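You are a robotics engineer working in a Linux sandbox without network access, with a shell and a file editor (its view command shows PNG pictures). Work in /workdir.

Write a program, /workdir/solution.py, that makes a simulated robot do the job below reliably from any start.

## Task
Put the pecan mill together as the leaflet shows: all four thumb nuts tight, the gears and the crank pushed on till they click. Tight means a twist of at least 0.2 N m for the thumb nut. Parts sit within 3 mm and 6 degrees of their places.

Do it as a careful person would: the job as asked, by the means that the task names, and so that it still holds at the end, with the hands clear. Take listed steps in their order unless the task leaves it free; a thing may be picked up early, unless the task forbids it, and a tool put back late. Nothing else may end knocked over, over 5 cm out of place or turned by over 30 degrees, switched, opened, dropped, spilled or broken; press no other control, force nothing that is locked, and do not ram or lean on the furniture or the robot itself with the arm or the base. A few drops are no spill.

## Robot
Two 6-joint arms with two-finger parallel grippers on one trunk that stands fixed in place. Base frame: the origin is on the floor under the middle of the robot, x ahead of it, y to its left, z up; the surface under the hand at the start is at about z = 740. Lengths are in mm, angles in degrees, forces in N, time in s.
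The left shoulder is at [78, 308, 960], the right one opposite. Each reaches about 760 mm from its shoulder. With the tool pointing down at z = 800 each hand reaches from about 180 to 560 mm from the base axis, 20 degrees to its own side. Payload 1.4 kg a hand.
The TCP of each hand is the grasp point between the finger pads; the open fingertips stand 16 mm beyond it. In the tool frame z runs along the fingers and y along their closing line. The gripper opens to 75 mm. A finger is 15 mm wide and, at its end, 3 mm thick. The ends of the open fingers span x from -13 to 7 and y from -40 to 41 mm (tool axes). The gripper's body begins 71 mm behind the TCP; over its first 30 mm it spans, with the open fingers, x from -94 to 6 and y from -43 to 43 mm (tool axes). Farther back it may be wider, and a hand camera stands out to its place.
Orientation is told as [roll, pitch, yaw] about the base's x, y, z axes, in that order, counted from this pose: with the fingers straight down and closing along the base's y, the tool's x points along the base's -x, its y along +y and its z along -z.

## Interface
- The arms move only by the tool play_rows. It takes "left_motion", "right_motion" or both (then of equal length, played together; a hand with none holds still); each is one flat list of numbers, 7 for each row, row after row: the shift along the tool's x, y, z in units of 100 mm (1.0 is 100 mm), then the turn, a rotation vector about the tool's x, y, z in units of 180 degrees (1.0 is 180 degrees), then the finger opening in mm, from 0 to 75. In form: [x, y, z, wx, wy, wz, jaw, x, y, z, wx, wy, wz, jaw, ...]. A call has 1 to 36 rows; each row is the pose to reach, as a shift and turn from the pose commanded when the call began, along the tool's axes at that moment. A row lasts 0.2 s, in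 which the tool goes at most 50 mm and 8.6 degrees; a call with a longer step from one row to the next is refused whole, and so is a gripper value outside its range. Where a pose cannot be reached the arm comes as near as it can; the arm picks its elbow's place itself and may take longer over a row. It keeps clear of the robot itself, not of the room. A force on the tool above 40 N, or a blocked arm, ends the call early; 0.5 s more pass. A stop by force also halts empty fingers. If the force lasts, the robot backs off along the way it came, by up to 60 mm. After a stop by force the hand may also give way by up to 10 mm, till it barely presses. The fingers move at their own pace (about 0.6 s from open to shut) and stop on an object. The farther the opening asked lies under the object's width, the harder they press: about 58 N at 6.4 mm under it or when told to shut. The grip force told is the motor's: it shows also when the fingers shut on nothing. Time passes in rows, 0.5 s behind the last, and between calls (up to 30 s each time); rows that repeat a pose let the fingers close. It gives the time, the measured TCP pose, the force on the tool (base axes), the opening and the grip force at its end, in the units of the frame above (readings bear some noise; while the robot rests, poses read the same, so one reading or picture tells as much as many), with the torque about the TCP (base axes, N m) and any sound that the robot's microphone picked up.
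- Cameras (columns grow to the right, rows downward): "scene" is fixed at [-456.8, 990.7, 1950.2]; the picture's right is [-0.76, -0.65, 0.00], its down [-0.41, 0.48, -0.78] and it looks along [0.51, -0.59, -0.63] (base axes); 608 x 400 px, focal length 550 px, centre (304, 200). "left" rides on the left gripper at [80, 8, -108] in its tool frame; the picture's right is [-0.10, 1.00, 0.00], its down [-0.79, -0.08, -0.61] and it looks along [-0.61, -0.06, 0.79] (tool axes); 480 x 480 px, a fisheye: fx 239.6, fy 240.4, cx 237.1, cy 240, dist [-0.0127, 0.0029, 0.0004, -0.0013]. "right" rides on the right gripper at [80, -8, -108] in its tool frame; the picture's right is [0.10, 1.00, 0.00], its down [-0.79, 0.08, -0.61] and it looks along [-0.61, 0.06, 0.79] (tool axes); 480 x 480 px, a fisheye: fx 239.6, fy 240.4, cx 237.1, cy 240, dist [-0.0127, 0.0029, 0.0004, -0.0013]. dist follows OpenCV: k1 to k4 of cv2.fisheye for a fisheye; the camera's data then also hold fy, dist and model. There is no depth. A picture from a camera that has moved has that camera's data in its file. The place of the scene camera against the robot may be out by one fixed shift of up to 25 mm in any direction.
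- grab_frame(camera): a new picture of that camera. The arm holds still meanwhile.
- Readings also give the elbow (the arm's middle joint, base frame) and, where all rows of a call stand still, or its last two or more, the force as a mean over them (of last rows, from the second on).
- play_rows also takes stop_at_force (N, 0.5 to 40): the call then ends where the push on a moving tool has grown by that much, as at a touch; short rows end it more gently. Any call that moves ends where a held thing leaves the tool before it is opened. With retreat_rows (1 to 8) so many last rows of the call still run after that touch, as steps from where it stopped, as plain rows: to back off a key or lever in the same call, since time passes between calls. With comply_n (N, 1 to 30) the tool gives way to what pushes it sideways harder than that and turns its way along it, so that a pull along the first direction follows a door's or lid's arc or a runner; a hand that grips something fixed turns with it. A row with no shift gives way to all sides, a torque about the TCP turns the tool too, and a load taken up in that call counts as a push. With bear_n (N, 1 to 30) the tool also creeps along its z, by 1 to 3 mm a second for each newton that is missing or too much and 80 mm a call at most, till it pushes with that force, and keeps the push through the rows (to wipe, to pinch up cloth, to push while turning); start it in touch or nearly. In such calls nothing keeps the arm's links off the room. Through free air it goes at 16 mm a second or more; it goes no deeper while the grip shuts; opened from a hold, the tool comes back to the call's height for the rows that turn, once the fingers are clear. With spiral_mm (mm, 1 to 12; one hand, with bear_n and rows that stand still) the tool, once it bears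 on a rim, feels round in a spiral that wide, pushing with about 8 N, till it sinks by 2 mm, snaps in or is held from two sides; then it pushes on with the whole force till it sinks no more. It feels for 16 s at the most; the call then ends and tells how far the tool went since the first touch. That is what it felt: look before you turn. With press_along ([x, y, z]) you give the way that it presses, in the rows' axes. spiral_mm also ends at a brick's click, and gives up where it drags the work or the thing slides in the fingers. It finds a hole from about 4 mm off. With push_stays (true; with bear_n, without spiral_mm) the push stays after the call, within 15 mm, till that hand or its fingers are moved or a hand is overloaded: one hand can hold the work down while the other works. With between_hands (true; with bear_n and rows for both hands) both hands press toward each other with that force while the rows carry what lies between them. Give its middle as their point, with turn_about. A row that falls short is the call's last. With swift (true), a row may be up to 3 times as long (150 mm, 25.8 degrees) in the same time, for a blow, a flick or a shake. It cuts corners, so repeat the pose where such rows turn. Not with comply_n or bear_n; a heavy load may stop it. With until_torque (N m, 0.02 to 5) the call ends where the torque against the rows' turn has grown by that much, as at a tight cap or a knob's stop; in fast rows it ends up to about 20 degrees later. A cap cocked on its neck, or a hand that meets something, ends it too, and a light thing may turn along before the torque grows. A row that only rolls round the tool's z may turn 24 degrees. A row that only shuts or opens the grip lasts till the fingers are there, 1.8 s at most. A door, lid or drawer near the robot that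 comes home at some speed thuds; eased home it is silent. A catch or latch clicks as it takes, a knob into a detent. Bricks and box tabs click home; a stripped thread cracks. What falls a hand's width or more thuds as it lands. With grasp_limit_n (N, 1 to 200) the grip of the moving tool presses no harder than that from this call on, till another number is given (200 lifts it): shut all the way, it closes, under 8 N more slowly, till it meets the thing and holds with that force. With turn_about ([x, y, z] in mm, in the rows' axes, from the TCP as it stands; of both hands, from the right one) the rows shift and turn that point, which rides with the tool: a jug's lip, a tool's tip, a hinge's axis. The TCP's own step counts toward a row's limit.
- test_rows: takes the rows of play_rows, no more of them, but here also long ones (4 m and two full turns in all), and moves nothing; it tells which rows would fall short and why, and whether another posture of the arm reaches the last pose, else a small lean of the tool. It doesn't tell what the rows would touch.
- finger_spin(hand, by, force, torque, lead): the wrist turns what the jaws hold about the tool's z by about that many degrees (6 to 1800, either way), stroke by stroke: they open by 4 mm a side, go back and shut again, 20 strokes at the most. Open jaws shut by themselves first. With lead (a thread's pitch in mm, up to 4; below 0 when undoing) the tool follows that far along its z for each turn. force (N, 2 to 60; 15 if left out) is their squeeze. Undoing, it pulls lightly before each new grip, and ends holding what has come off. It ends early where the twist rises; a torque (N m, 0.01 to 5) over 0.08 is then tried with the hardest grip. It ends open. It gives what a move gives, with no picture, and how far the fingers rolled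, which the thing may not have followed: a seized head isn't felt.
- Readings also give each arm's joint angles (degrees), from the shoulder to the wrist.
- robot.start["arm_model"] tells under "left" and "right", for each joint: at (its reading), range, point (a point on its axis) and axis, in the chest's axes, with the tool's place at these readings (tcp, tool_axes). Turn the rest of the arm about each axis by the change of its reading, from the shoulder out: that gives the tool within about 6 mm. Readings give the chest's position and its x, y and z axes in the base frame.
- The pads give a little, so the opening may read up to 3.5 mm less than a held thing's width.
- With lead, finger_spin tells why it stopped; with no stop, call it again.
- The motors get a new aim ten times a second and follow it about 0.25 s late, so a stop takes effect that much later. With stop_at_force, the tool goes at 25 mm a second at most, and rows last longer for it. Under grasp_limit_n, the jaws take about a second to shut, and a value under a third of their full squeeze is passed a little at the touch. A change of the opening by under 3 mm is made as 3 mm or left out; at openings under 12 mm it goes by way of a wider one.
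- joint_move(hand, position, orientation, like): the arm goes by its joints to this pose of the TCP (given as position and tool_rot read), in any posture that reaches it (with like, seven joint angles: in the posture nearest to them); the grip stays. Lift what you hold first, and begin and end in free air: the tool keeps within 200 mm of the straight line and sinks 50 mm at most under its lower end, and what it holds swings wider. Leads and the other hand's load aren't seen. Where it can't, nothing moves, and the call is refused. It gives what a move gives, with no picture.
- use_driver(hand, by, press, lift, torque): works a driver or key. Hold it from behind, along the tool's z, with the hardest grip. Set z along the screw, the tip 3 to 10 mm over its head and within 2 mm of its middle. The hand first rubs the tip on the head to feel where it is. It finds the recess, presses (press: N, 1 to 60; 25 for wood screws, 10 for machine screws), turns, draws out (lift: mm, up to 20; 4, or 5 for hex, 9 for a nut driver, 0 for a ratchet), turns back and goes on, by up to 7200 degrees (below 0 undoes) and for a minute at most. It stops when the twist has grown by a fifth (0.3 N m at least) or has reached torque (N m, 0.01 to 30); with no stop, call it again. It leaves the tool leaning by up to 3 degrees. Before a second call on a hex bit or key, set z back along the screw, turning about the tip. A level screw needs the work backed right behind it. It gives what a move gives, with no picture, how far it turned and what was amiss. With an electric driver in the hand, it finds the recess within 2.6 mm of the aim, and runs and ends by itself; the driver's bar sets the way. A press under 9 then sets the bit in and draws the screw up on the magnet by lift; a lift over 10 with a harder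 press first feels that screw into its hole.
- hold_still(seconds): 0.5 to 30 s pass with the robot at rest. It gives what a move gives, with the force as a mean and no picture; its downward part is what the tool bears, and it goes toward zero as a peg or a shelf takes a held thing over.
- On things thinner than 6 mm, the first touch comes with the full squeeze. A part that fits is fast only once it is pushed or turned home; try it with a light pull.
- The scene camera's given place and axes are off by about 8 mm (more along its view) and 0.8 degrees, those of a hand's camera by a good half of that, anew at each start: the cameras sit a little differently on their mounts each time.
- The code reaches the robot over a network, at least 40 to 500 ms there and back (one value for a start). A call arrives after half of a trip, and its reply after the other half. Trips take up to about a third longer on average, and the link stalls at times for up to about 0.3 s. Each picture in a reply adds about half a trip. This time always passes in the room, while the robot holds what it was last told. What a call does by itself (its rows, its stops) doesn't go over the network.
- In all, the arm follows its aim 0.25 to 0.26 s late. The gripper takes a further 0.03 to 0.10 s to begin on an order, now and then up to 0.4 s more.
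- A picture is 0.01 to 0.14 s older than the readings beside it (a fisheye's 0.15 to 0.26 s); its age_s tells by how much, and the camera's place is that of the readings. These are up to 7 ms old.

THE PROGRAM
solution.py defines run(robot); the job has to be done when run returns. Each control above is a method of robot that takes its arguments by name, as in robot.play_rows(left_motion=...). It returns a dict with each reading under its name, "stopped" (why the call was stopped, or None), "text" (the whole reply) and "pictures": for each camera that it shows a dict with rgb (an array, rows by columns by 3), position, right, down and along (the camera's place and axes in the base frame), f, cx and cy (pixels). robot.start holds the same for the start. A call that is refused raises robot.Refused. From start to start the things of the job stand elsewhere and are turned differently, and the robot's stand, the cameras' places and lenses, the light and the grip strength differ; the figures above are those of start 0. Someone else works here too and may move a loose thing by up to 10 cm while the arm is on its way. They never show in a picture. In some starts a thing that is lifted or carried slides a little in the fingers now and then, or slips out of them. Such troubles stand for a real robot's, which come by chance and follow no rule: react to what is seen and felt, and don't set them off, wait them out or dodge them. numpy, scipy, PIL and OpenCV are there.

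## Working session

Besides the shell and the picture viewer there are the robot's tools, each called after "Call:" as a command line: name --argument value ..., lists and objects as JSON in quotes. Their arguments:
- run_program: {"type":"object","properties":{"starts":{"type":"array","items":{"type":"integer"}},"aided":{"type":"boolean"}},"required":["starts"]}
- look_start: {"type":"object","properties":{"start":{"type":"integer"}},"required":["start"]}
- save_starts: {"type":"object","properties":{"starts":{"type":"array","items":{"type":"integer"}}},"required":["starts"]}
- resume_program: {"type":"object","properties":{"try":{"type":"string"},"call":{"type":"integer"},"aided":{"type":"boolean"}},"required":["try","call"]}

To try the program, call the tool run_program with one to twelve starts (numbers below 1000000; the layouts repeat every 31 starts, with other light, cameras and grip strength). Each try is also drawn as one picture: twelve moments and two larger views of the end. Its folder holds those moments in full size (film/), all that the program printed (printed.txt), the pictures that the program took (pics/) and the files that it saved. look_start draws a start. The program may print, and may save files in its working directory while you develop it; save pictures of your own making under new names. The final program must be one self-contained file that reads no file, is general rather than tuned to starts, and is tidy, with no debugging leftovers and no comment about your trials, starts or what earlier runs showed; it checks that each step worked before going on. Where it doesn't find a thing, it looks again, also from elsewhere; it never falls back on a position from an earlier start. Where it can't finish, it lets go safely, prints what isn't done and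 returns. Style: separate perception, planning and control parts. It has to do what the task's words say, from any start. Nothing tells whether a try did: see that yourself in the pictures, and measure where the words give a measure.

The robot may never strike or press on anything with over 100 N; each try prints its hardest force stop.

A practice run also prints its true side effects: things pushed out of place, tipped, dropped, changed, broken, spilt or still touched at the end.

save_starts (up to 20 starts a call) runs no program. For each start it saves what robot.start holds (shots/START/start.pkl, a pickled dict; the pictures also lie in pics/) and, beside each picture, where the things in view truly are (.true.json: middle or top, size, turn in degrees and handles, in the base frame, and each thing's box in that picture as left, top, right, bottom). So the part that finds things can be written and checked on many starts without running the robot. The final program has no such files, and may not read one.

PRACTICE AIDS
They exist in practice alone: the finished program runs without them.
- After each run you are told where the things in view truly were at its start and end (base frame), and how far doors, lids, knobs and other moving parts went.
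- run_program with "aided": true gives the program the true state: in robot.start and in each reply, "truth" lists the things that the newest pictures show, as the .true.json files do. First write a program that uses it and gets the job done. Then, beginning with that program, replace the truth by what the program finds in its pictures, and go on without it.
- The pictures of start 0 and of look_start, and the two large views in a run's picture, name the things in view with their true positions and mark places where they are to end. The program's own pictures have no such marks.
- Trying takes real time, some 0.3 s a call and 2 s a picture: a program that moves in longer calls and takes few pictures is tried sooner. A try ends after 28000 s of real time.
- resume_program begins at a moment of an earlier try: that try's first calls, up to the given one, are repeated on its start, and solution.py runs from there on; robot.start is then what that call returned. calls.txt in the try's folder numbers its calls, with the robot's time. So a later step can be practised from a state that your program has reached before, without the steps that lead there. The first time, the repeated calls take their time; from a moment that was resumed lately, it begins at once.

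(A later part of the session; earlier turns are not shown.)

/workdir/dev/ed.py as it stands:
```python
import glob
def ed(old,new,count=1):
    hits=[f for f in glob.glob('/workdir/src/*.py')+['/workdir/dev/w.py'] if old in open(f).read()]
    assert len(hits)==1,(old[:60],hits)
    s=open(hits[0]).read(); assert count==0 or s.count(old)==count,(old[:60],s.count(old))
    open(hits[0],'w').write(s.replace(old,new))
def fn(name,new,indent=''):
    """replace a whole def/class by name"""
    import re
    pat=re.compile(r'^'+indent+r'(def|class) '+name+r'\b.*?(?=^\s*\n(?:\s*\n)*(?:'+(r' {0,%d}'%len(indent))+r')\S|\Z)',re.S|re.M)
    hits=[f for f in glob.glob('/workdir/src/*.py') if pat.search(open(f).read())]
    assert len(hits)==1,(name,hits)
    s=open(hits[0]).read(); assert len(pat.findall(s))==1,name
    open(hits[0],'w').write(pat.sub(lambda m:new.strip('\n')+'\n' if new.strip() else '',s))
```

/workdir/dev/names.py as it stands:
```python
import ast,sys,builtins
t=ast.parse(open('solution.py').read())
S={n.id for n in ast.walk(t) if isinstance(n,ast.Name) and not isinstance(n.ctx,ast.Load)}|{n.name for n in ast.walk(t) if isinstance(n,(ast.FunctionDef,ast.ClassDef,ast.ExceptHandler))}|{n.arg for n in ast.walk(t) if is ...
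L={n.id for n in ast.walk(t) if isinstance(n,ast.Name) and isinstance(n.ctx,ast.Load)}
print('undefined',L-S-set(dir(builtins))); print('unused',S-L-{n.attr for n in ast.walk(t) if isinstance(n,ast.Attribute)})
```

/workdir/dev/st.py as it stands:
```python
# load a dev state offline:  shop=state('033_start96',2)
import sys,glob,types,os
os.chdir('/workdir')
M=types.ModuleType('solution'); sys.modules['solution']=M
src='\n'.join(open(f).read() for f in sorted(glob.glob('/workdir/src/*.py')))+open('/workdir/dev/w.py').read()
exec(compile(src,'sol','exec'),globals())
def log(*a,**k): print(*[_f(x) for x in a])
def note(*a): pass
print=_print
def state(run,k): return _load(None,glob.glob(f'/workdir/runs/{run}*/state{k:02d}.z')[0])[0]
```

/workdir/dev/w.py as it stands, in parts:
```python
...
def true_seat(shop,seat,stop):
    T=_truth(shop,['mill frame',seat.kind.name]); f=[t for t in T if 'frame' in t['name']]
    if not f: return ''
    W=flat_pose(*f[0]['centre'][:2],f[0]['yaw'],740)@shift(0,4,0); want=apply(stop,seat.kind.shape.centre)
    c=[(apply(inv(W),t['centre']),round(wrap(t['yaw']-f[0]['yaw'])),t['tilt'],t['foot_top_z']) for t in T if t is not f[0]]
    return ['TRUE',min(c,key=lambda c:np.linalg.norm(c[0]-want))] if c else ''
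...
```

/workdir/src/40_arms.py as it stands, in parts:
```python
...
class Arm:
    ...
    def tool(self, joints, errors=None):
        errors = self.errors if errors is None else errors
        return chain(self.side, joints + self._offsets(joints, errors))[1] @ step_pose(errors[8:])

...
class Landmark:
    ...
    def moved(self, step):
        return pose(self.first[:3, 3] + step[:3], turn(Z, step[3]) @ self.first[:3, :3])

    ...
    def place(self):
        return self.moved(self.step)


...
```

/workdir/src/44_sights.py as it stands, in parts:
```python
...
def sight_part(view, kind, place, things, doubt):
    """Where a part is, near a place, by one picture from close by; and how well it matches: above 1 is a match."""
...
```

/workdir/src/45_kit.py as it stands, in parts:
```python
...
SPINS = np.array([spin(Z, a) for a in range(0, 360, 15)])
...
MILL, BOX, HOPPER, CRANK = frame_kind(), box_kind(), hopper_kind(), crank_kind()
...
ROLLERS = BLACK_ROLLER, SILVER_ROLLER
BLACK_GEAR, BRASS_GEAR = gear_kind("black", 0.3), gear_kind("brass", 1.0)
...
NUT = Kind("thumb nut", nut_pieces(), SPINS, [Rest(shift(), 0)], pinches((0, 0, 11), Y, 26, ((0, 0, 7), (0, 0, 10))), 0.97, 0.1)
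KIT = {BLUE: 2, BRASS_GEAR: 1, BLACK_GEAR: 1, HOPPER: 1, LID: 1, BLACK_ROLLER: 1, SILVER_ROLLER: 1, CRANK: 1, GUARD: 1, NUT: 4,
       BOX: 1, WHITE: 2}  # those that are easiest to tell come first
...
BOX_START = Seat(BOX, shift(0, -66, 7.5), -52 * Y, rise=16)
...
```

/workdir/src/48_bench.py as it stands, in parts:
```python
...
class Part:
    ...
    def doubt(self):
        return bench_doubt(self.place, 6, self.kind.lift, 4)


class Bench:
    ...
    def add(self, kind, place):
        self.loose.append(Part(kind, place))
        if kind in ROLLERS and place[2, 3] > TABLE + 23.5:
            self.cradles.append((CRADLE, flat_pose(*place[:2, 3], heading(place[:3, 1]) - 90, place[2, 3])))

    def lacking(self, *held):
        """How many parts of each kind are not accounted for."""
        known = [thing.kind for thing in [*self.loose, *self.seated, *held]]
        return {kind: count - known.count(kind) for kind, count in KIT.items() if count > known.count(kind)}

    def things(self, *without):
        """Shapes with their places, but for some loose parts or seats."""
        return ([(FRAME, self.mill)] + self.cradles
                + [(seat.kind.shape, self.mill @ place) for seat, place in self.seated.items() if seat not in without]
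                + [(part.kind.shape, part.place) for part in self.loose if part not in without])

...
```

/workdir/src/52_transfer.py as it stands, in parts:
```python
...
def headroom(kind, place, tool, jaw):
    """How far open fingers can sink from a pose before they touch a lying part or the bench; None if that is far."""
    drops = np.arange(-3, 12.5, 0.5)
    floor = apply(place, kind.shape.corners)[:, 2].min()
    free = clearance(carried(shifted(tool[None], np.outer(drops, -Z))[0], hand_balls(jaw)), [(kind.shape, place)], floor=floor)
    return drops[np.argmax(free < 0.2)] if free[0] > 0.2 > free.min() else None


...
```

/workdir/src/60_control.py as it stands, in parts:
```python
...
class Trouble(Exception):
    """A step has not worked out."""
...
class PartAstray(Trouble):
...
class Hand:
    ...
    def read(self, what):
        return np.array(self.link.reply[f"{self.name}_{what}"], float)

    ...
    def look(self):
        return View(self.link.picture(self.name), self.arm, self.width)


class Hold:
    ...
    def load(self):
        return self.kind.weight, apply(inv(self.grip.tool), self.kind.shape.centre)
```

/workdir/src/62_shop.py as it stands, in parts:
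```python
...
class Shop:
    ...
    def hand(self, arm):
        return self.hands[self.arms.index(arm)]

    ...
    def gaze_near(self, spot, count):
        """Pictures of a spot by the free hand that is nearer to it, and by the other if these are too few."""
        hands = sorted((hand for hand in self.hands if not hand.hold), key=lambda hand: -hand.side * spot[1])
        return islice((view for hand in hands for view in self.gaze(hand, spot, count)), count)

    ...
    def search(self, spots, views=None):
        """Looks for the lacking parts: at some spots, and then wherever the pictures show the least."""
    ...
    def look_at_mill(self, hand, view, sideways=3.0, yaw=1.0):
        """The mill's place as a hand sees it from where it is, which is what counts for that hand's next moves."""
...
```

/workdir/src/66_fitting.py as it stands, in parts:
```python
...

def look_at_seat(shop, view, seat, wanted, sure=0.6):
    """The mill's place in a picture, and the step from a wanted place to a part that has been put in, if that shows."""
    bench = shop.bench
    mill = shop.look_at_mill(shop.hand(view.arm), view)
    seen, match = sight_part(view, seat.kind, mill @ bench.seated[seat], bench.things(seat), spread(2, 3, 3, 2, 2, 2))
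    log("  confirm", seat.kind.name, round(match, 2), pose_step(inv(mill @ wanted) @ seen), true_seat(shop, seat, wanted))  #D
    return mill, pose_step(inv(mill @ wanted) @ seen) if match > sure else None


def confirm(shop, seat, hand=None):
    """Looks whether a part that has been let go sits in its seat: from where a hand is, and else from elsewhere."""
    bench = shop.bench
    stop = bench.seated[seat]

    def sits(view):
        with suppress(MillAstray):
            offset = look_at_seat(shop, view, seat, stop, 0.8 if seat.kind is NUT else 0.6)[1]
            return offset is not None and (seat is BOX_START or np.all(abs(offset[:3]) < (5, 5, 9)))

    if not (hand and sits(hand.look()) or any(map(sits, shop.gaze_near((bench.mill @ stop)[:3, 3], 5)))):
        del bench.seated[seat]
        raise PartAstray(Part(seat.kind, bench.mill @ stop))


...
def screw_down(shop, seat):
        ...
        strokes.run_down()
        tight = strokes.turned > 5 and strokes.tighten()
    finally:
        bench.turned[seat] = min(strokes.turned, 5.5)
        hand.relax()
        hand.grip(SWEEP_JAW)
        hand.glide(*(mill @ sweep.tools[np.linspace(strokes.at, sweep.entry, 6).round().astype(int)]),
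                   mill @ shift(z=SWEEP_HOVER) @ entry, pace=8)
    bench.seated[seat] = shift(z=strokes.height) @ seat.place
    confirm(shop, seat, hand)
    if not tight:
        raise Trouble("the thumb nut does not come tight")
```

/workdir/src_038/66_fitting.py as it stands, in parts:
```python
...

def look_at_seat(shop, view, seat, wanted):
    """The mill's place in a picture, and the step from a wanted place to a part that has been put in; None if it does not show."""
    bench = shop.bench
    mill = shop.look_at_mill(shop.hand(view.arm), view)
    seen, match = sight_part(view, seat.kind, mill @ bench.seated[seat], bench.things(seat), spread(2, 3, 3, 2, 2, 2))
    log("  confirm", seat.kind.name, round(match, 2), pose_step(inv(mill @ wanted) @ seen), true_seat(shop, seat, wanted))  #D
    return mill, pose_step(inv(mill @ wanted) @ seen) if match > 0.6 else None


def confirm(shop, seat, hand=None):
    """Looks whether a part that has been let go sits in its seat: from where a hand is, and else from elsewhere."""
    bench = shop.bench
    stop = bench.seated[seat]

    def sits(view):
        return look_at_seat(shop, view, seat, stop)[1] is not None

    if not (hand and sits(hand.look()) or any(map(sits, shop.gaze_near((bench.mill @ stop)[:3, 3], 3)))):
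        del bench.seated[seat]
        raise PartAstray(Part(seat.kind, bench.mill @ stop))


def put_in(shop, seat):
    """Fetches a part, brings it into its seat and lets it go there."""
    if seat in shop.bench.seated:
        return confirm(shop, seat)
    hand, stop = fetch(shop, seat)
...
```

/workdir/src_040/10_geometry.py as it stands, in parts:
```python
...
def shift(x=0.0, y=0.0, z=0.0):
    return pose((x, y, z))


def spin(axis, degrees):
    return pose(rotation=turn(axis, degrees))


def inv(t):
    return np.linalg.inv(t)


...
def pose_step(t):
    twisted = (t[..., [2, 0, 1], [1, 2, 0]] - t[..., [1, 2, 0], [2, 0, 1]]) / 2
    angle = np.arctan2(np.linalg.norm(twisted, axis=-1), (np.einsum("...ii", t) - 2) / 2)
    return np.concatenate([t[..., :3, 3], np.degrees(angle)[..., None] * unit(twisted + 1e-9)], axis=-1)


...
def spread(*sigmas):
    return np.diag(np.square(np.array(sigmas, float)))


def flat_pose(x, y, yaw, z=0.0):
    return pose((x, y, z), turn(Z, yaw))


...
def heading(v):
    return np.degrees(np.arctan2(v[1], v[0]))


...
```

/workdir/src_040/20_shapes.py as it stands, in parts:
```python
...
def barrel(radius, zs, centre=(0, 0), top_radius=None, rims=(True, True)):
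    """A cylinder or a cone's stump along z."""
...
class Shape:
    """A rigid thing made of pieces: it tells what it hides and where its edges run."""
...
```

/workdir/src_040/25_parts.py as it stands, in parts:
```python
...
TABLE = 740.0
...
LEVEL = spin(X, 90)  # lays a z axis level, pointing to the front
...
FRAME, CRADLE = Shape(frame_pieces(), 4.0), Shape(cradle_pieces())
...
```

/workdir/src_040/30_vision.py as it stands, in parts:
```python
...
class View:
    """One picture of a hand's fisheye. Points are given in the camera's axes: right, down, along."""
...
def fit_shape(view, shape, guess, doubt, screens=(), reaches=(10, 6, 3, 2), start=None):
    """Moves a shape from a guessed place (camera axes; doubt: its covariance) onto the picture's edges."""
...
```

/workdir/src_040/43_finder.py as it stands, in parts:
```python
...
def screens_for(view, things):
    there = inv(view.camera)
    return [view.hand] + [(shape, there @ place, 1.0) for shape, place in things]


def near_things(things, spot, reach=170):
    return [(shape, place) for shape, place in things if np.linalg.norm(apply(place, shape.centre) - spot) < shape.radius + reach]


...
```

```bash
cd /workdir; cat > dev/pics.py <<'EOF'
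exec(open('/workdir/dev/st.py').read())
import json,re
from PIL import Image
def pics_of(run):
    t={int(l.split()[0]):float(l.split()[1]) for l in open(f'runs/{run}/calls.txt') if l[0].isdigit()}
    return [(t.get(int(os.path.basename(f).split('_')[0]),0),f) for f in sorted(glob.glob(f'runs/{run}/pics/*.png'),key=lambda f:int(os.path.basename(f).split('_')[0])) if 'scene' not in f]
def view_of(shop,f,width):
    p=json.load(open(f[:-4]+'.json')); p['rgb']=np.array(Image.open(f).convert('RGB'))
    return View(p,shop.hands['right' in f].arm,width)
def view_at(shop,run,t,width):
    return view_of(shop,min((x for x in pics_of(run) if x[0]>t-0.6),key=lambda x:x[0])[1],width)
EOF
cat > /tmp/h.py <<'EOF'
exec(open('/workdir/dev/pics.py').read())
for run in sorted(glob.glob('runs/040*'))+sorted(glob.glob('runs/038*')):
    run=run[5:]; L=open(f'runs/{run}/log.txt').read().splitlines()
    for kind in ROLLERS:
        i=[k for k,l in enumerate(L) if f'putting the {kind.name} in' in l and 'STEP' in l]
        if not i: continue
        try: shop=state(run,int(L[i[0]].split()[2]))
        except Exception as e: continue
        parts=[p for p in shop.bench.loose if p.kind is kind]
        tk=[l for l in L[i[0]:] if f'take {kind.name}' in l]; sees=[l for l in L[i[0]:] if f'see {kind.name}' in l][:2]
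        if not parts or not tk: continue
        part=parts[0]; jaw=float(re.search(r'jaw (\S+)',tk[0]).group(1)); out=[]
        for l in sees:
            v=view_at(shop,run,float(l.split()[0]),jaw)
            d=part.doubt+shop.calibration.doubt(v,part.place); th=shop.bench.things(part)
            seen,m=sight_part(v,kind,part.place,th,d)
            sc=screens_for(v,near_things(th,seen[:3,3]))
            f=[fit_shape(v,kind.shape,inv(v.camera)@seen@s,spread(1,1,1,1,1,1),sc,(4,3,2)) for s in SPINS[::12]]
            tip=Shape([barrel(3.9,(57,73),rims=(False,True)).moved(LEVEL)])
            g=[fit_shape(v,tip,f[0].place@s,spread(.5,.5,.5,.3,.3,.3),sc+[(Shape(kind.shape.pieces[:1]),f[0].place,0)],(3,2)) for s in SPINS[::12]]
            out.append(f'{m:.2f} whole {f[0].score:.2f}/{f[1].score:.2f} tip {g[0].score:.2f}({g[0].count})/{g[1].score:.2f}({g[1].count})')
        print(run[-3:],kind.name[:5],int(jaw),' | '.join(out))
EOF
python3 /tmp/h.py 2>&1 | tail -50
```

```text
119 black 50 1.34 whole 0.66/0.68 tip 0.48(22)/0.00(0) | 1.44 whole 0.72/0.68 tip 0.66(22)/0.48(12)
119 silve 50 1.35 whole 0.56/0.56 tip 0.00(0)/0.00(0) | 0.00 whole 0.00/0.00 tip 0.00(0)/0.00(0)
120 black 75 0.00 whole 0.00/0.00 tip 0.00(0)/0.00(0) | 0.00 whole 0.00/0.00 tip 0.00(0)/0.00(0)
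120 silve 75 1.40 whole 0.63/0.55 tip 0.00(0)/0.00(0) | 1.44 whole 0.67/0.63 tip 0.00(0)/0.00(0)
121 black 75 1.24 whole 0.61/0.57 tip 0.51(22)/0.23(16) | 0.00 whole 0.00/0.00 tip 0.00(0)/0.00(0)
121 silve 75 0.00 whole 0.00/0.00 tip 0.00(0)/0.00(0) | 0.00 whole 0.00/0.00 tip 0.00(0)/0.00(0)
122 black 50 1.06 whole 0.62/0.60 tip 0.37(22)/0.38(15) | 1.07 whole 0.55/0.56 tip 0.43(22)/0.42(16)
122 silve 50 1.56 whole 0.79/0.53 tip 0.00(0)/0.10(17) | 0.00 whole 0.00/0.17 tip 0.00(0)/0.12(13)
123 black 50 0.75 whole 0.41/0.42 tip 0.39(22)/0.00(0) | 0.00 whole 0.00/0.00 tip 0.00(0)/0.00(0)
123 silve 50 0.00 whole 0.00/0.00 tip 0.00(0)/0.00(0) | 0.00 whole 0.00/0.00 tip 0.00(0)/0.00(0)
124 black 75 1.50 whole 0.79/0.69 tip 0.00(0)/0.20(17) | 1.50 whole 0.79/0.69 tip 0.00(0)/0.20(17)
124 silve 75 1.38 whole 0.63/0.50 tip 0.60(22)/0.21(16) | 1.38 whole 0.63/0.50 tip 0.60(22)/0.21(16)
125 black 50 0.00 whole 0.00/0.00 tip 0.00(0)/0.00(0) | 0.00 whole 0.00/0.00 tip 0.00(0)/0.00(0)
125 silve 50 0.00 whole 0.00/0.00 tip 0.00(0)/0.00(0) | 1.21 whole 0.63/0.51 tip 0.72(22)/0.30(17)
126 black 75 0.00 whole 0.00/0.00 tip 0.00(0)/0.00(0) | 0.00 whole 0.00/0.00 tip 0.00(0)/0.00(0)
126 silve 75 1.46 whole 0.94/0.12 tip 0.00(0)/0.05(20) | 0.00 whole 0.00/0.00 tip 0.00(0)/0.00(0)
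127 black 50 0.00 whole 0.00/0.00 tip 0.00(0)/0.00(0) | 0.00 whole 0.00/0.00 tip 0.00(0)/0.00(0)
127 silve 75 0.85 whole 0.63/0.32 tip 0.00(0)/0.00(17) | 0.85 whole 0.63/0.32 tip 0.00(0)/0.00(17)
128 black 50 1.37 whole 0.59/0.60 tip 0.61(22)/0.00(0) | 1.33 whole 0.57/0.60 tip 0.64(22)/0.00(0)
128 silve 50 1.50 whole 0.74/0.64 tip 0.60(22)/0.10(17) | 1.50 whole 0.74/0.64 tip 0.60(22)/0.10(17)
129 black 75 0.00 whole 0.00/0.05 tip 0.00(0)/0.04(10) | 0.00 whole 0.00/0.05 tip 0.00(0)/0.04(10)
129 silve 75 1.44 whole 0.66/0.53 tip 0.71(17)/0.01(17) | 1.44 whole 0.66/0.53 tip 0.71(17)/0.01(17)
130 black 50 1.16 whole 0.58/0.66 tip 0.41(22)/0.00(0) | 1.45 whole 0.77/0.71 tip 0.82(15)/0.00(0)
130 silve 50 1.02 whole 0.55/0.46 tip 0.43(22)/0.00(0) | 1.02 whole 0.55/0.46 tip 0.43(22)/0.00(0)
109 black 50 1.51 whole 0.48/0.00 tip 0.50(20)/0.00(0) | 0.00 whole 0.00/0.00 tip 0.00(0)/0.00(0)
109 silve 50 1.15 whole 0.69/0.71 tip 0.00(0)/0.59(9) | 1.42 whole 0.73/0.60 tip 0.66(22)/0.00(0)
110 black 75 1.38 whole 0.75/0.63 tip 0.00(0)/0.48(15) | 1.38 whole 0.75/0.63 tip 0.00(0)/0.48(15)
110 silve 75 1.47 whole 0.71/0.59 tip 0.43(16)/0.00(16) | 1.42 whole 0.67/0.55 tip 0.34(16)/0.00(16)
111 black 75 0.00 whole 0.00/0.00 tip 0.00(0)/0.00(0) | 0.00 whole 0.00/0.00 tip 0.00(0)/0.00(0)
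111 silve 75 0.00 whole 0.00/0.00 tip 0.00(0)/0.00(0) | 1.49 whole 0.66/0.55 tip 0.00(0)/0.00(0)
114 black 75 1.10 whole 0.52/0.64 tip 0.30(21)/0.00(0) | 1.10 whole 0.52/0.64 tip 0.30(21)/0.00(0)
114 silve 75 1.52 whole 0.49/0.39 tip 0.31(13)/0.00(0) | 1.52 whole 0.49/0.39 tip 0.31(13)/0.00(0)
115 black 50 0.00 whole 0.00/0.00 tip 0.00(0)/0.00(0) | 0.00 whole 0.00/0.00 tip 0.00(0)/0.00(0)
115 silve 50 0.91 whole 0.55/0.00 tip 0.00(0)/0.00(0) | 1.04 whole 0.64/0.00 tip 0.00(0)/0.00(0)
116 black 50 1.02 whole 0.60/0.63 tip 0.43(22)/0.00(0) | 1.02 whole 0.60/0.63 tip 0.43(22)/0.00(0)
116 silve 50 1.39 whole 0.81/0.34 tip 0.00(0)/0.21(10) | 1.36 whole 0.67/0.58 tip 0.55(22)/0.00(0)
118 black 50 0.00 whole 0.00/0.00 tip 0.00(0)/0.00(0) | 0.00 whole 0.00/0.00 tip 0.00(0)/0.00(0)
118 silve 50 1.32 whole 0.56/0.48 tip 0.04(22)/0.14(17) | 0.00 whole 0.00/0.00 tip 0.00(0)/0.00(0)
```

```bash
cd /workdir; ls shots | wc -l; python3 - <<'EOF'
import json,glob,collections
import numpy as np
seen={}
for d in sorted(glob.glob('/workdir/shots/*'),key=lambda d:int(d.split('/')[-1])):
    n=int(d.split('/')[-1]); T={}
    for f in glob.glob(d+'/pics/*.true.json')+glob.glob(d+'/*.true.json'):
        t=json.load(open(f)); t=t['things'] if isinstance(t,dict) else t
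        for x in t:
            if 'roller' in x['name']: T[x['name']]=x
    if n%31 not in seen and len(T)>=2:
        seen[n%31]=1
        k=[v for v in T.values() if 'cradle' not in v['name']]
        if len(k)==2: print(n,round(np.linalg.norm(np.subtract(k[0]['centre'],k[1]['centre']))),[round(v['yaw']) for v in k],end=' ; ')
EOF
head -3 runs/040_start127/calls.txt; ls runs/040_start127/pics | wc -l; grep -c "" runs/040_start127/calls.txt; grep -c grab runs/040_start127/calls.txt;  grep grab runs/040_start127/calls.txt | head -3;  ls runs/040_start127/pics | sort -n | sed -n 5,14p | tr '\n' ' '
```

```text
40
0 68 [-90, -90] ; 1 68 [-85, -85] ; 2 69 [-120, -120] ; 3 68 [-83, -83] ; 4 69 [-107, -107] ; 5 68 [-90, -90] ; 6 69 [-82, -82] ; 7 68 [-120, -120] ; 8 69 [-84, -84] ; 9 69 [-83, -83] ; 10 68 [-104, -104] ; 11 68 [-94, -94] ; 12 69 [-65, -65] ; 13 69 [-73, -73] ; 14 68 [-85, -85] ; 15 68 [-97, -97] ; 16 69 [-69, -69] ; 17 68 [-90, -90] ; 18 69 [-100, -100] ; 19 68 [-85, -85] ; 20 68 [-81, -81] ; 21 68 [-88, -88] ; 22 69 [-106, -106] ; 23 68 [-125, -125] ; 24 68 [-95, -95] ; 25 68 [-90, -90] ; 26 68 [-85, -85] ; 27 69 [-87, -87] ; 28 68 [-90, -90] ; 29 68 [-95, -95] ; 30 68 [-86, -86] ; 1 4.0 s play_rows
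2 4.1 s grab_frame
3 7.3 s play_rows
716
1348
355
2 4.1 s grab_frame
4 7.4 s grab_frame
6 9.8 s grab_frame
000_scene.json 000_scene.png 002_left.json 002_left.png 005_right.json 005_right.png 007_left.json 007_left.png 010_left.json 010_left.png 
```

```bash
cd /workdir; cat > /tmp/e4.py <<'EOF'
exec(open('/workdir/dev/ed.py').read())
ed('''            self.cradles.append((CRADLE, flat_pose(*place[:2, 3], heading(place[:3, 1]) - 90, place[2, 3])))
''','''            self.cradles.append((CRADLE, flat_pose(*place[:2, 3], heading(place[:3, 1]) - 90, place[2, 3])))
            self.match_rollers()

    def match_rollers(self):
        """Rollers that share a cradle point the same way, which the silver one's long shaft shows best."""
        pair = [part for kind in ROLLERS for part in self.loose if part.kind is kind and part.place[2, 3] > TABLE + 23.5]
        if len(pair) == 2 and pair[0].place[:3, 1] @ pair[1].place[:3, 1] < -0.9:
            pair[0].place = pair[0].place @ spin(Z, 180)
''')
fn('look_at_seat','''
def look_at_seat(shop, view, seat, wanted):
    """The mill's place in a picture, and the step from a wanted place to a part that has been put in, if that shows."""
    bench = shop.bench
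    mill = shop.look_at_mill(shop.hand(view.arm), view)
    seen, match = sight_part(view, seat.kind, mill @ bench.seated[seat], bench.things(seat), spread(2, 3, 3, 2, 2, 2))
    log("  confirm", seat.kind.name, round(match, 2), pose_step(inv(mill @ wanted) @ seen), true_seat(shop, seat, wanted))  #D
    return mill, pose_step(inv(mill @ wanted) @ seen) if match > (0.72 if seat.kind is NUT else 0.6) else None


def shows_seated(shop, seat, hand=None):
    """Whether a part that has been let go shows in its seat: from where a hand is, or else from elsewhere."""
    bench, left = shop.bench, shop.bench.seated[seat]
    limits = (4, 4, 4, 5, 5) if seat.kind is NUT else (5, 5, 9, 90, 90)

    def sits(view):
        for stop in [seat.place, left] if seat.kind is CRANK else [left]:  # a crank swings down
            bench.seated[seat] = stop
            with suppress(MillAstray):
                offset = look_at_seat(shop, view, seat, stop)[1]
                if offset is not None and (seat is BOX_START or np.all(abs(offset[:5]) < limits)):
                    return True
        return False

    return bool(hand and sits(hand.look())) or any(map(sits, shop.gaze_near((bench.mill @ left)[:3, 3], 5)))
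''')
fn('confirm','''
def confirm(shop, seat, hand=None):
    """Makes sure that a part which has been felt to go into its seat has stayed there."""
    if not shows_seated(shop, seat, hand):
        stop = shop.bench.seated.pop(seat)
        shop.search([(shop.bench.mill @ stop)[:3, 3]])
        if seat.kind not in shop.lacking():
            raise Trouble(f"the {seat.kind.name} has not stayed in its place")
        print(f"The {seat.kind.name} has been felt to go in; no picture shows it there, and none elsewhere.")
        log("UNSEEN", seat.kind.name)  #D
        shop.bench.seated[seat] = stop
''')
ed('''    bench.seated[seat] = shift(z=strokes.height) @ seat.place
    confirm(shop, seat, hand)
    if not tight:
        raise Trouble("the thumb nut does not come tight")
''','''    bench.seated[seat] = shift(z=strokes.height) @ seat.place
    if not tight and not shows_seated(shop, seat, hand):
        raise PartAstray(Part(NUT, bench.mill @ bench.seated.pop(seat)))
    if not tight:
        raise Trouble("the thumb nut does not come tight")
''')
EOF
python3 /tmp/e4.py; ./mk.sh w 'DEV.limit=4200; DEV.patience=30'; python3 dev/names.py; cat dev/p4.py; sed -n '/^class Shape/,/^def /p' src/20_shapes.py | head -80
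```

```text
undefined set()
unused {None, 'persistent_id', '_', 'forget', '_Shop', 'truth', 'persistent_load'}
exec(open('/workdir/dev/p3.py').read().split('def f(n)')[0])
def g(n):
    arms,b=bench_of(n); t=time.process_time(); s=plan_shove(arms,b); out=f'{n}'
    if s is None: return out+' NONE'
    goal=s.way[-1]; out+=f' {yaw_of(b.mill):.0f}>({goal[0,3]:.0f} {goal[1,3]:.0f} {yaw_of(goal):.0f})'
    def aside(p,keep,tag):
        holds=any_picks(arms,p,b.obstacles(p)+b.clutter) or any_picks(arms,p,b.obstacles(p)); put=plan_aside(arms,b,holds,goal,keep) if holds else NO_PUT
        if put.hold: p.place=put.place
        return f' {tag}({p.kind.name} {len(holds)} {put.cost:.1f})'
    for p in s.in_the_way: out+=aside(p,s.kept_free,'aside')
    for p in stranded(arms,b,goal): out+=aside(p,s.kept_free,'strand')
    way=s.way
    while len(way)>1 and gap(way[0],way[-1])[0]+gap(way[0],way[-1])[1]>0.1:
        a,gr,c=plan_drag(arms,b,way,[]); out+=f' [{gr and gr.width} {c}/{len(way)}]'
        if c<2: break
        way=way[c-1:]; b.mill=way[0]
    b.mill=goal
    for p in stranded(arms,b,goal): out+=aside(p,footprint((LANE,goal)),'strand2')
    for home in LEAFLET:
        seat=BOX_START if home is BOX_SEAT else home; pick=None
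        if not any(p.kind is seat.kind for p in b.loose): continue
        for k in range(3):
            pick=plan_fetch(arms,b,seat)
            if pick is None:
                o=find_blocker(arms,b,seat)
                if not o:
                    q=[p for p in b.loose if p.kind is seat.kind][0]; out+=f' picks{len(any_picks(arms,q,b.obstacles(q)))} on{seat_costs(arms,seat,goal,b.obstacles(q)).min():.1f}'; r=plan_rake(arms,b,q)
                    if not r: out+=f' FAIL({seat.kind.name})'; break
                    out+=f' RAKE({seat.kind.name} {q.place[:2,3].round()} {r.arm.side} {r.cost:.1f} {r.step[:2].round()} {r.tool[:3,2].round(2)})'; q.place=shift(*r.step)@q.place; continue
                out+=aside(o,footprint((LANE,goal)),'blocker'); continue
            hold=pick; done=False
            for j in range(3):
                obs=b.obstacles(pick.part); c=seat_strains(hold.arm,[hold.grip],seat,goal,obs,seat.serving[[g_ is hold.grip for g_ in seat.kind.grips].index(True)])
                if c.min()<np.inf: done=True; out+=f' hard({seat.kind.name} {pick.cost:.1f})'*int(pick.cost>5); break
                put=plan_regrasp(arms,b,[hold._replace(cost=0)],seat_costs(arms,seat,goal,obs),obs+b.clutter)
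                if not put.hold: put=plan_regrasp(arms,b,[hold._replace(cost=0)],seat_costs(arms,seat,goal,obs),obs)
                out+=f' {"meet" if put.taker else "re"}({seat.kind.name}{f" {put.cost:.1f}"*int(put.cost>6)})'
                if not put.taker: break
                hold=put.taker._replace(part=pick.part)
            if done or not put.hold: break
            pick.part.place=put.place
        else: out+=f' FAIL2({seat.kind.name})'
        b.loose.remove(pick.part if pick else next(p for p in b.loose if p.kind is seat.kind))
        if seat in NUT_SEATS:
            w=plan_sweep(arms,seat,goal,b.obstacles()); out+=' NOSWEEP' if w.arm is None else f' s{5*len(w.tools)-5}'*(len(w.tools)<9)
        if seat in PRESS_SEATS and pick and done:
            T=goal@seat.stops[c.argmin()]@hold.grip.tool; J=hold.arm.joints(T); aim=J+np.degrees(jacobian(hold.arm.side,J).T@np.r_[-24*goal[:3,:3]@seat.out,0,0,0]/STIFFNESS)
            o=[a for a in arms if a is not hold.arm][0]; R=braces(o,goal,hold.arm,T[None])[2].max(initial=-99); out+=f' b{R:.0f}'*int(R<60)
            if seat.kind is CRANK: out+=f' crank{np.degrees(np.arccos(-hold.grip.tool[2,2])):.0f}/{leeway(aim):.0f}'
        b.seated[home]=home.place
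    return out.replace(' bearing','').replace('thumb ','').replace('catch ','')+f' t{time.process_time()-t:.0f}'
print('\n'.join(pool(g,[int(a) for a in sys.argv[1:]] or ALL)))
class Shape:
    """A rigid thing made of pieces: it tells what it hides and where its edges run."""

    def __init__(self, pieces, pitch=3.0):
        self.pieces = pieces
        solids = [p.planes() for p in pieces if len(p.corners)]
        self.planes = np.vstack(solids)
        self.first = np.cumsum([0] + [len(s) for s in solids[:-1]])
        self.corners = np.vstack([p.corners for p in pieces])
        self.centre = (self.corners.min(0) + self.corners.max(0)) / 2
        self.radius = np.linalg.norm(self.corners - self.centre, axis=1).max()
        self.limbs = np.vstack([p.limbs for p in pieces])
        self.edges = np.vstack([p.edges for p in pieces])
        spans = self.edges[:, 1] - self.edges[:, 0]
        counts = np.maximum(1, np.round(np.linalg.norm(spans, axis=1) / pitch)).astype(int)
        index = np.repeat(np.arange(len(counts)), counts)
        share = (np.arange(len(index)) - (np.cumsum(counts) - counts)[index] + 0.5) / counts[index]
        points, tangents = self.edges[index, 0] + spans[index] * share[:, None], unit(spans[index])
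        marks = np.concatenate([np.full(len(p.edges), not len(p.corners)) for p in pieces])[index]
        keep = marks | self._creased(points, tangents) if len(points) else marks
        self.points, self.tangents, self.index, self.share = points[keep], tangents[keep], index[keep], share[keep]

    def _creased(self, points, tangents):
        """False where an edge is buried in another piece or lies flush with it."""
        u = unit(np.cross(tangents, (0.31, 0.57, 0.76)))
        v = np.cross(tangents, u)
        angles = np.linspace(0, 2 * np.pi, 24, endpoint=False)
        filled = np.mean([self.depth(points + 0.3 * (np.cos(a) * u + np.sin(a) * v)) < 1e-6 for a in angles], axis=0)
        return (abs(filled - 0.5) > 0.05) & (filled < 0.93)

    def depth(self, points):
        """About the distance of points from the shape; below zero inside."""
        heights = points @ self.planes[:, :3].T + self.planes[:, 3]
        return np.maximum.reduceat(heights, self.first, axis=1).min(axis=1)

    def hides(self, points, eye, margin=-0.15):
        """Which points lie behind the shape, grown by the margin, as seen from the eye."""
        there = points @ self.planes[:, :3].T + self.planes[:, 3] - margin
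        here = self.planes[:, :3] @ eye + self.planes[:, 3] - margin
        rate = there - here
        cut = -here / np.where(abs(rate) < 1e-9, 1e-9, rate)
        enter = np.maximum.reduceat(np.where(rate < 0, cut, 0.0), self.first, axis=1)
        leave = np.minimum.reduceat(np.where(rate >= 0, cut, 1.0), self.first, axis=1)
        return (np.maximum(enter, 0) < np.minimum(leave, 1)).any(axis=1)

    def outline(self, eye):
        """Points and tangents of all edges and limbs, for an eye given in the shape's axes."""
        centre, axis, radius, slope = np.split(self.limbs, [3, 6, 7], axis=1)
        along = np.sum((eye - centre) * axis, axis=1, keepdims=True)
        across = eye - centre - along * axis
        cosine = (radius + slope * along) / (np.linalg.norm(across, axis=1, keepdims=True) + 1e-9)
        seen = abs(cosine[:, 0]) < 0.95
        points, tangents = [self.points], [self.tangents]
        for side in (1, -1):
            out = cosine * unit(across) + side * np.sqrt(np.maximum(0, 1 - cosine ** 2)) * np.cross(axis, unit(across))
            points.append((centre + radius * out)[seen])
            tangents.append(unit(axis + slope * out)[seen])
        return np.vstack(points), np.vstack(tangents)
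```

```bash
cd /workdir; cat > /tmp/hr.py <<'EOF'
exec(open('/workdir/dev/st.py').read())
for kind in (NUT,BLACK_GEAR):
    P=shift(400,0,740)
    print(kind.name,[(round(np.degrees(np.arccos(-g.tool[2,2]))),headroom(kind,P,P@g.tool,g.width+10)) for g,h in zip(kind.grips,kind.handy) if h])
print([(k.name,round(k.shape.radius),len(k.grips)) for k in KIT])
EOF
python3 /tmp/hr.py; (python3 dev/p4.py > /tmp/p4.out 2>&1 &)
```

```text
thumb nut [(50, np.float64(1.5)), (50, np.float64(3.5)), (40, np.float64(2.0)), (40, np.float64(4.0)), (30, np.float64(1.5)), (30, np.float64(4.5)), (20, np.float64(2.0)), (20, np.float64(4.5)), (10, np.float64(2.0)), (10, np.float64(5.0)), (0, np.float64(2.5)), (0, np.float64(5.5)), (10, np.float64(2.0)), (10, np.float64(5.0)), (20, np.float64(4.0)), (30, np.float64(3.5)), (40, np.float64(3.0))]
black gear [(30, np.float64(1.0)), (30, np.float64(3.0)), (20, np.float64(1.5)), (20, np.float64(3.5)), (10, np.float64(2.0)), (10, np.float64(4.0)), (0, np.float64(0.5)), (0, np.float64(2.5)), (0, np.float64(4.5)), (10, np.float64(1.5)), (10, np.float64(3.5)), (20, np.float64(1.0)), (20, np.float64(2.5)), (30, np.float64(2.0))]
[('blue bearing', 43, 317), ('brass gear', 21, 14), ('black gear', 21, 14), ('hopper', 107, 28), ('hopper lid', 60, 92), ('black roller', 63, 37), ('silver roller', 72, 36), ('crank', 46, 257), ('finger guard', 42, 130), ('thumb nut', 16, 72), ('catch box', 72, 60), ('white bearing', 41, 320)]
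```

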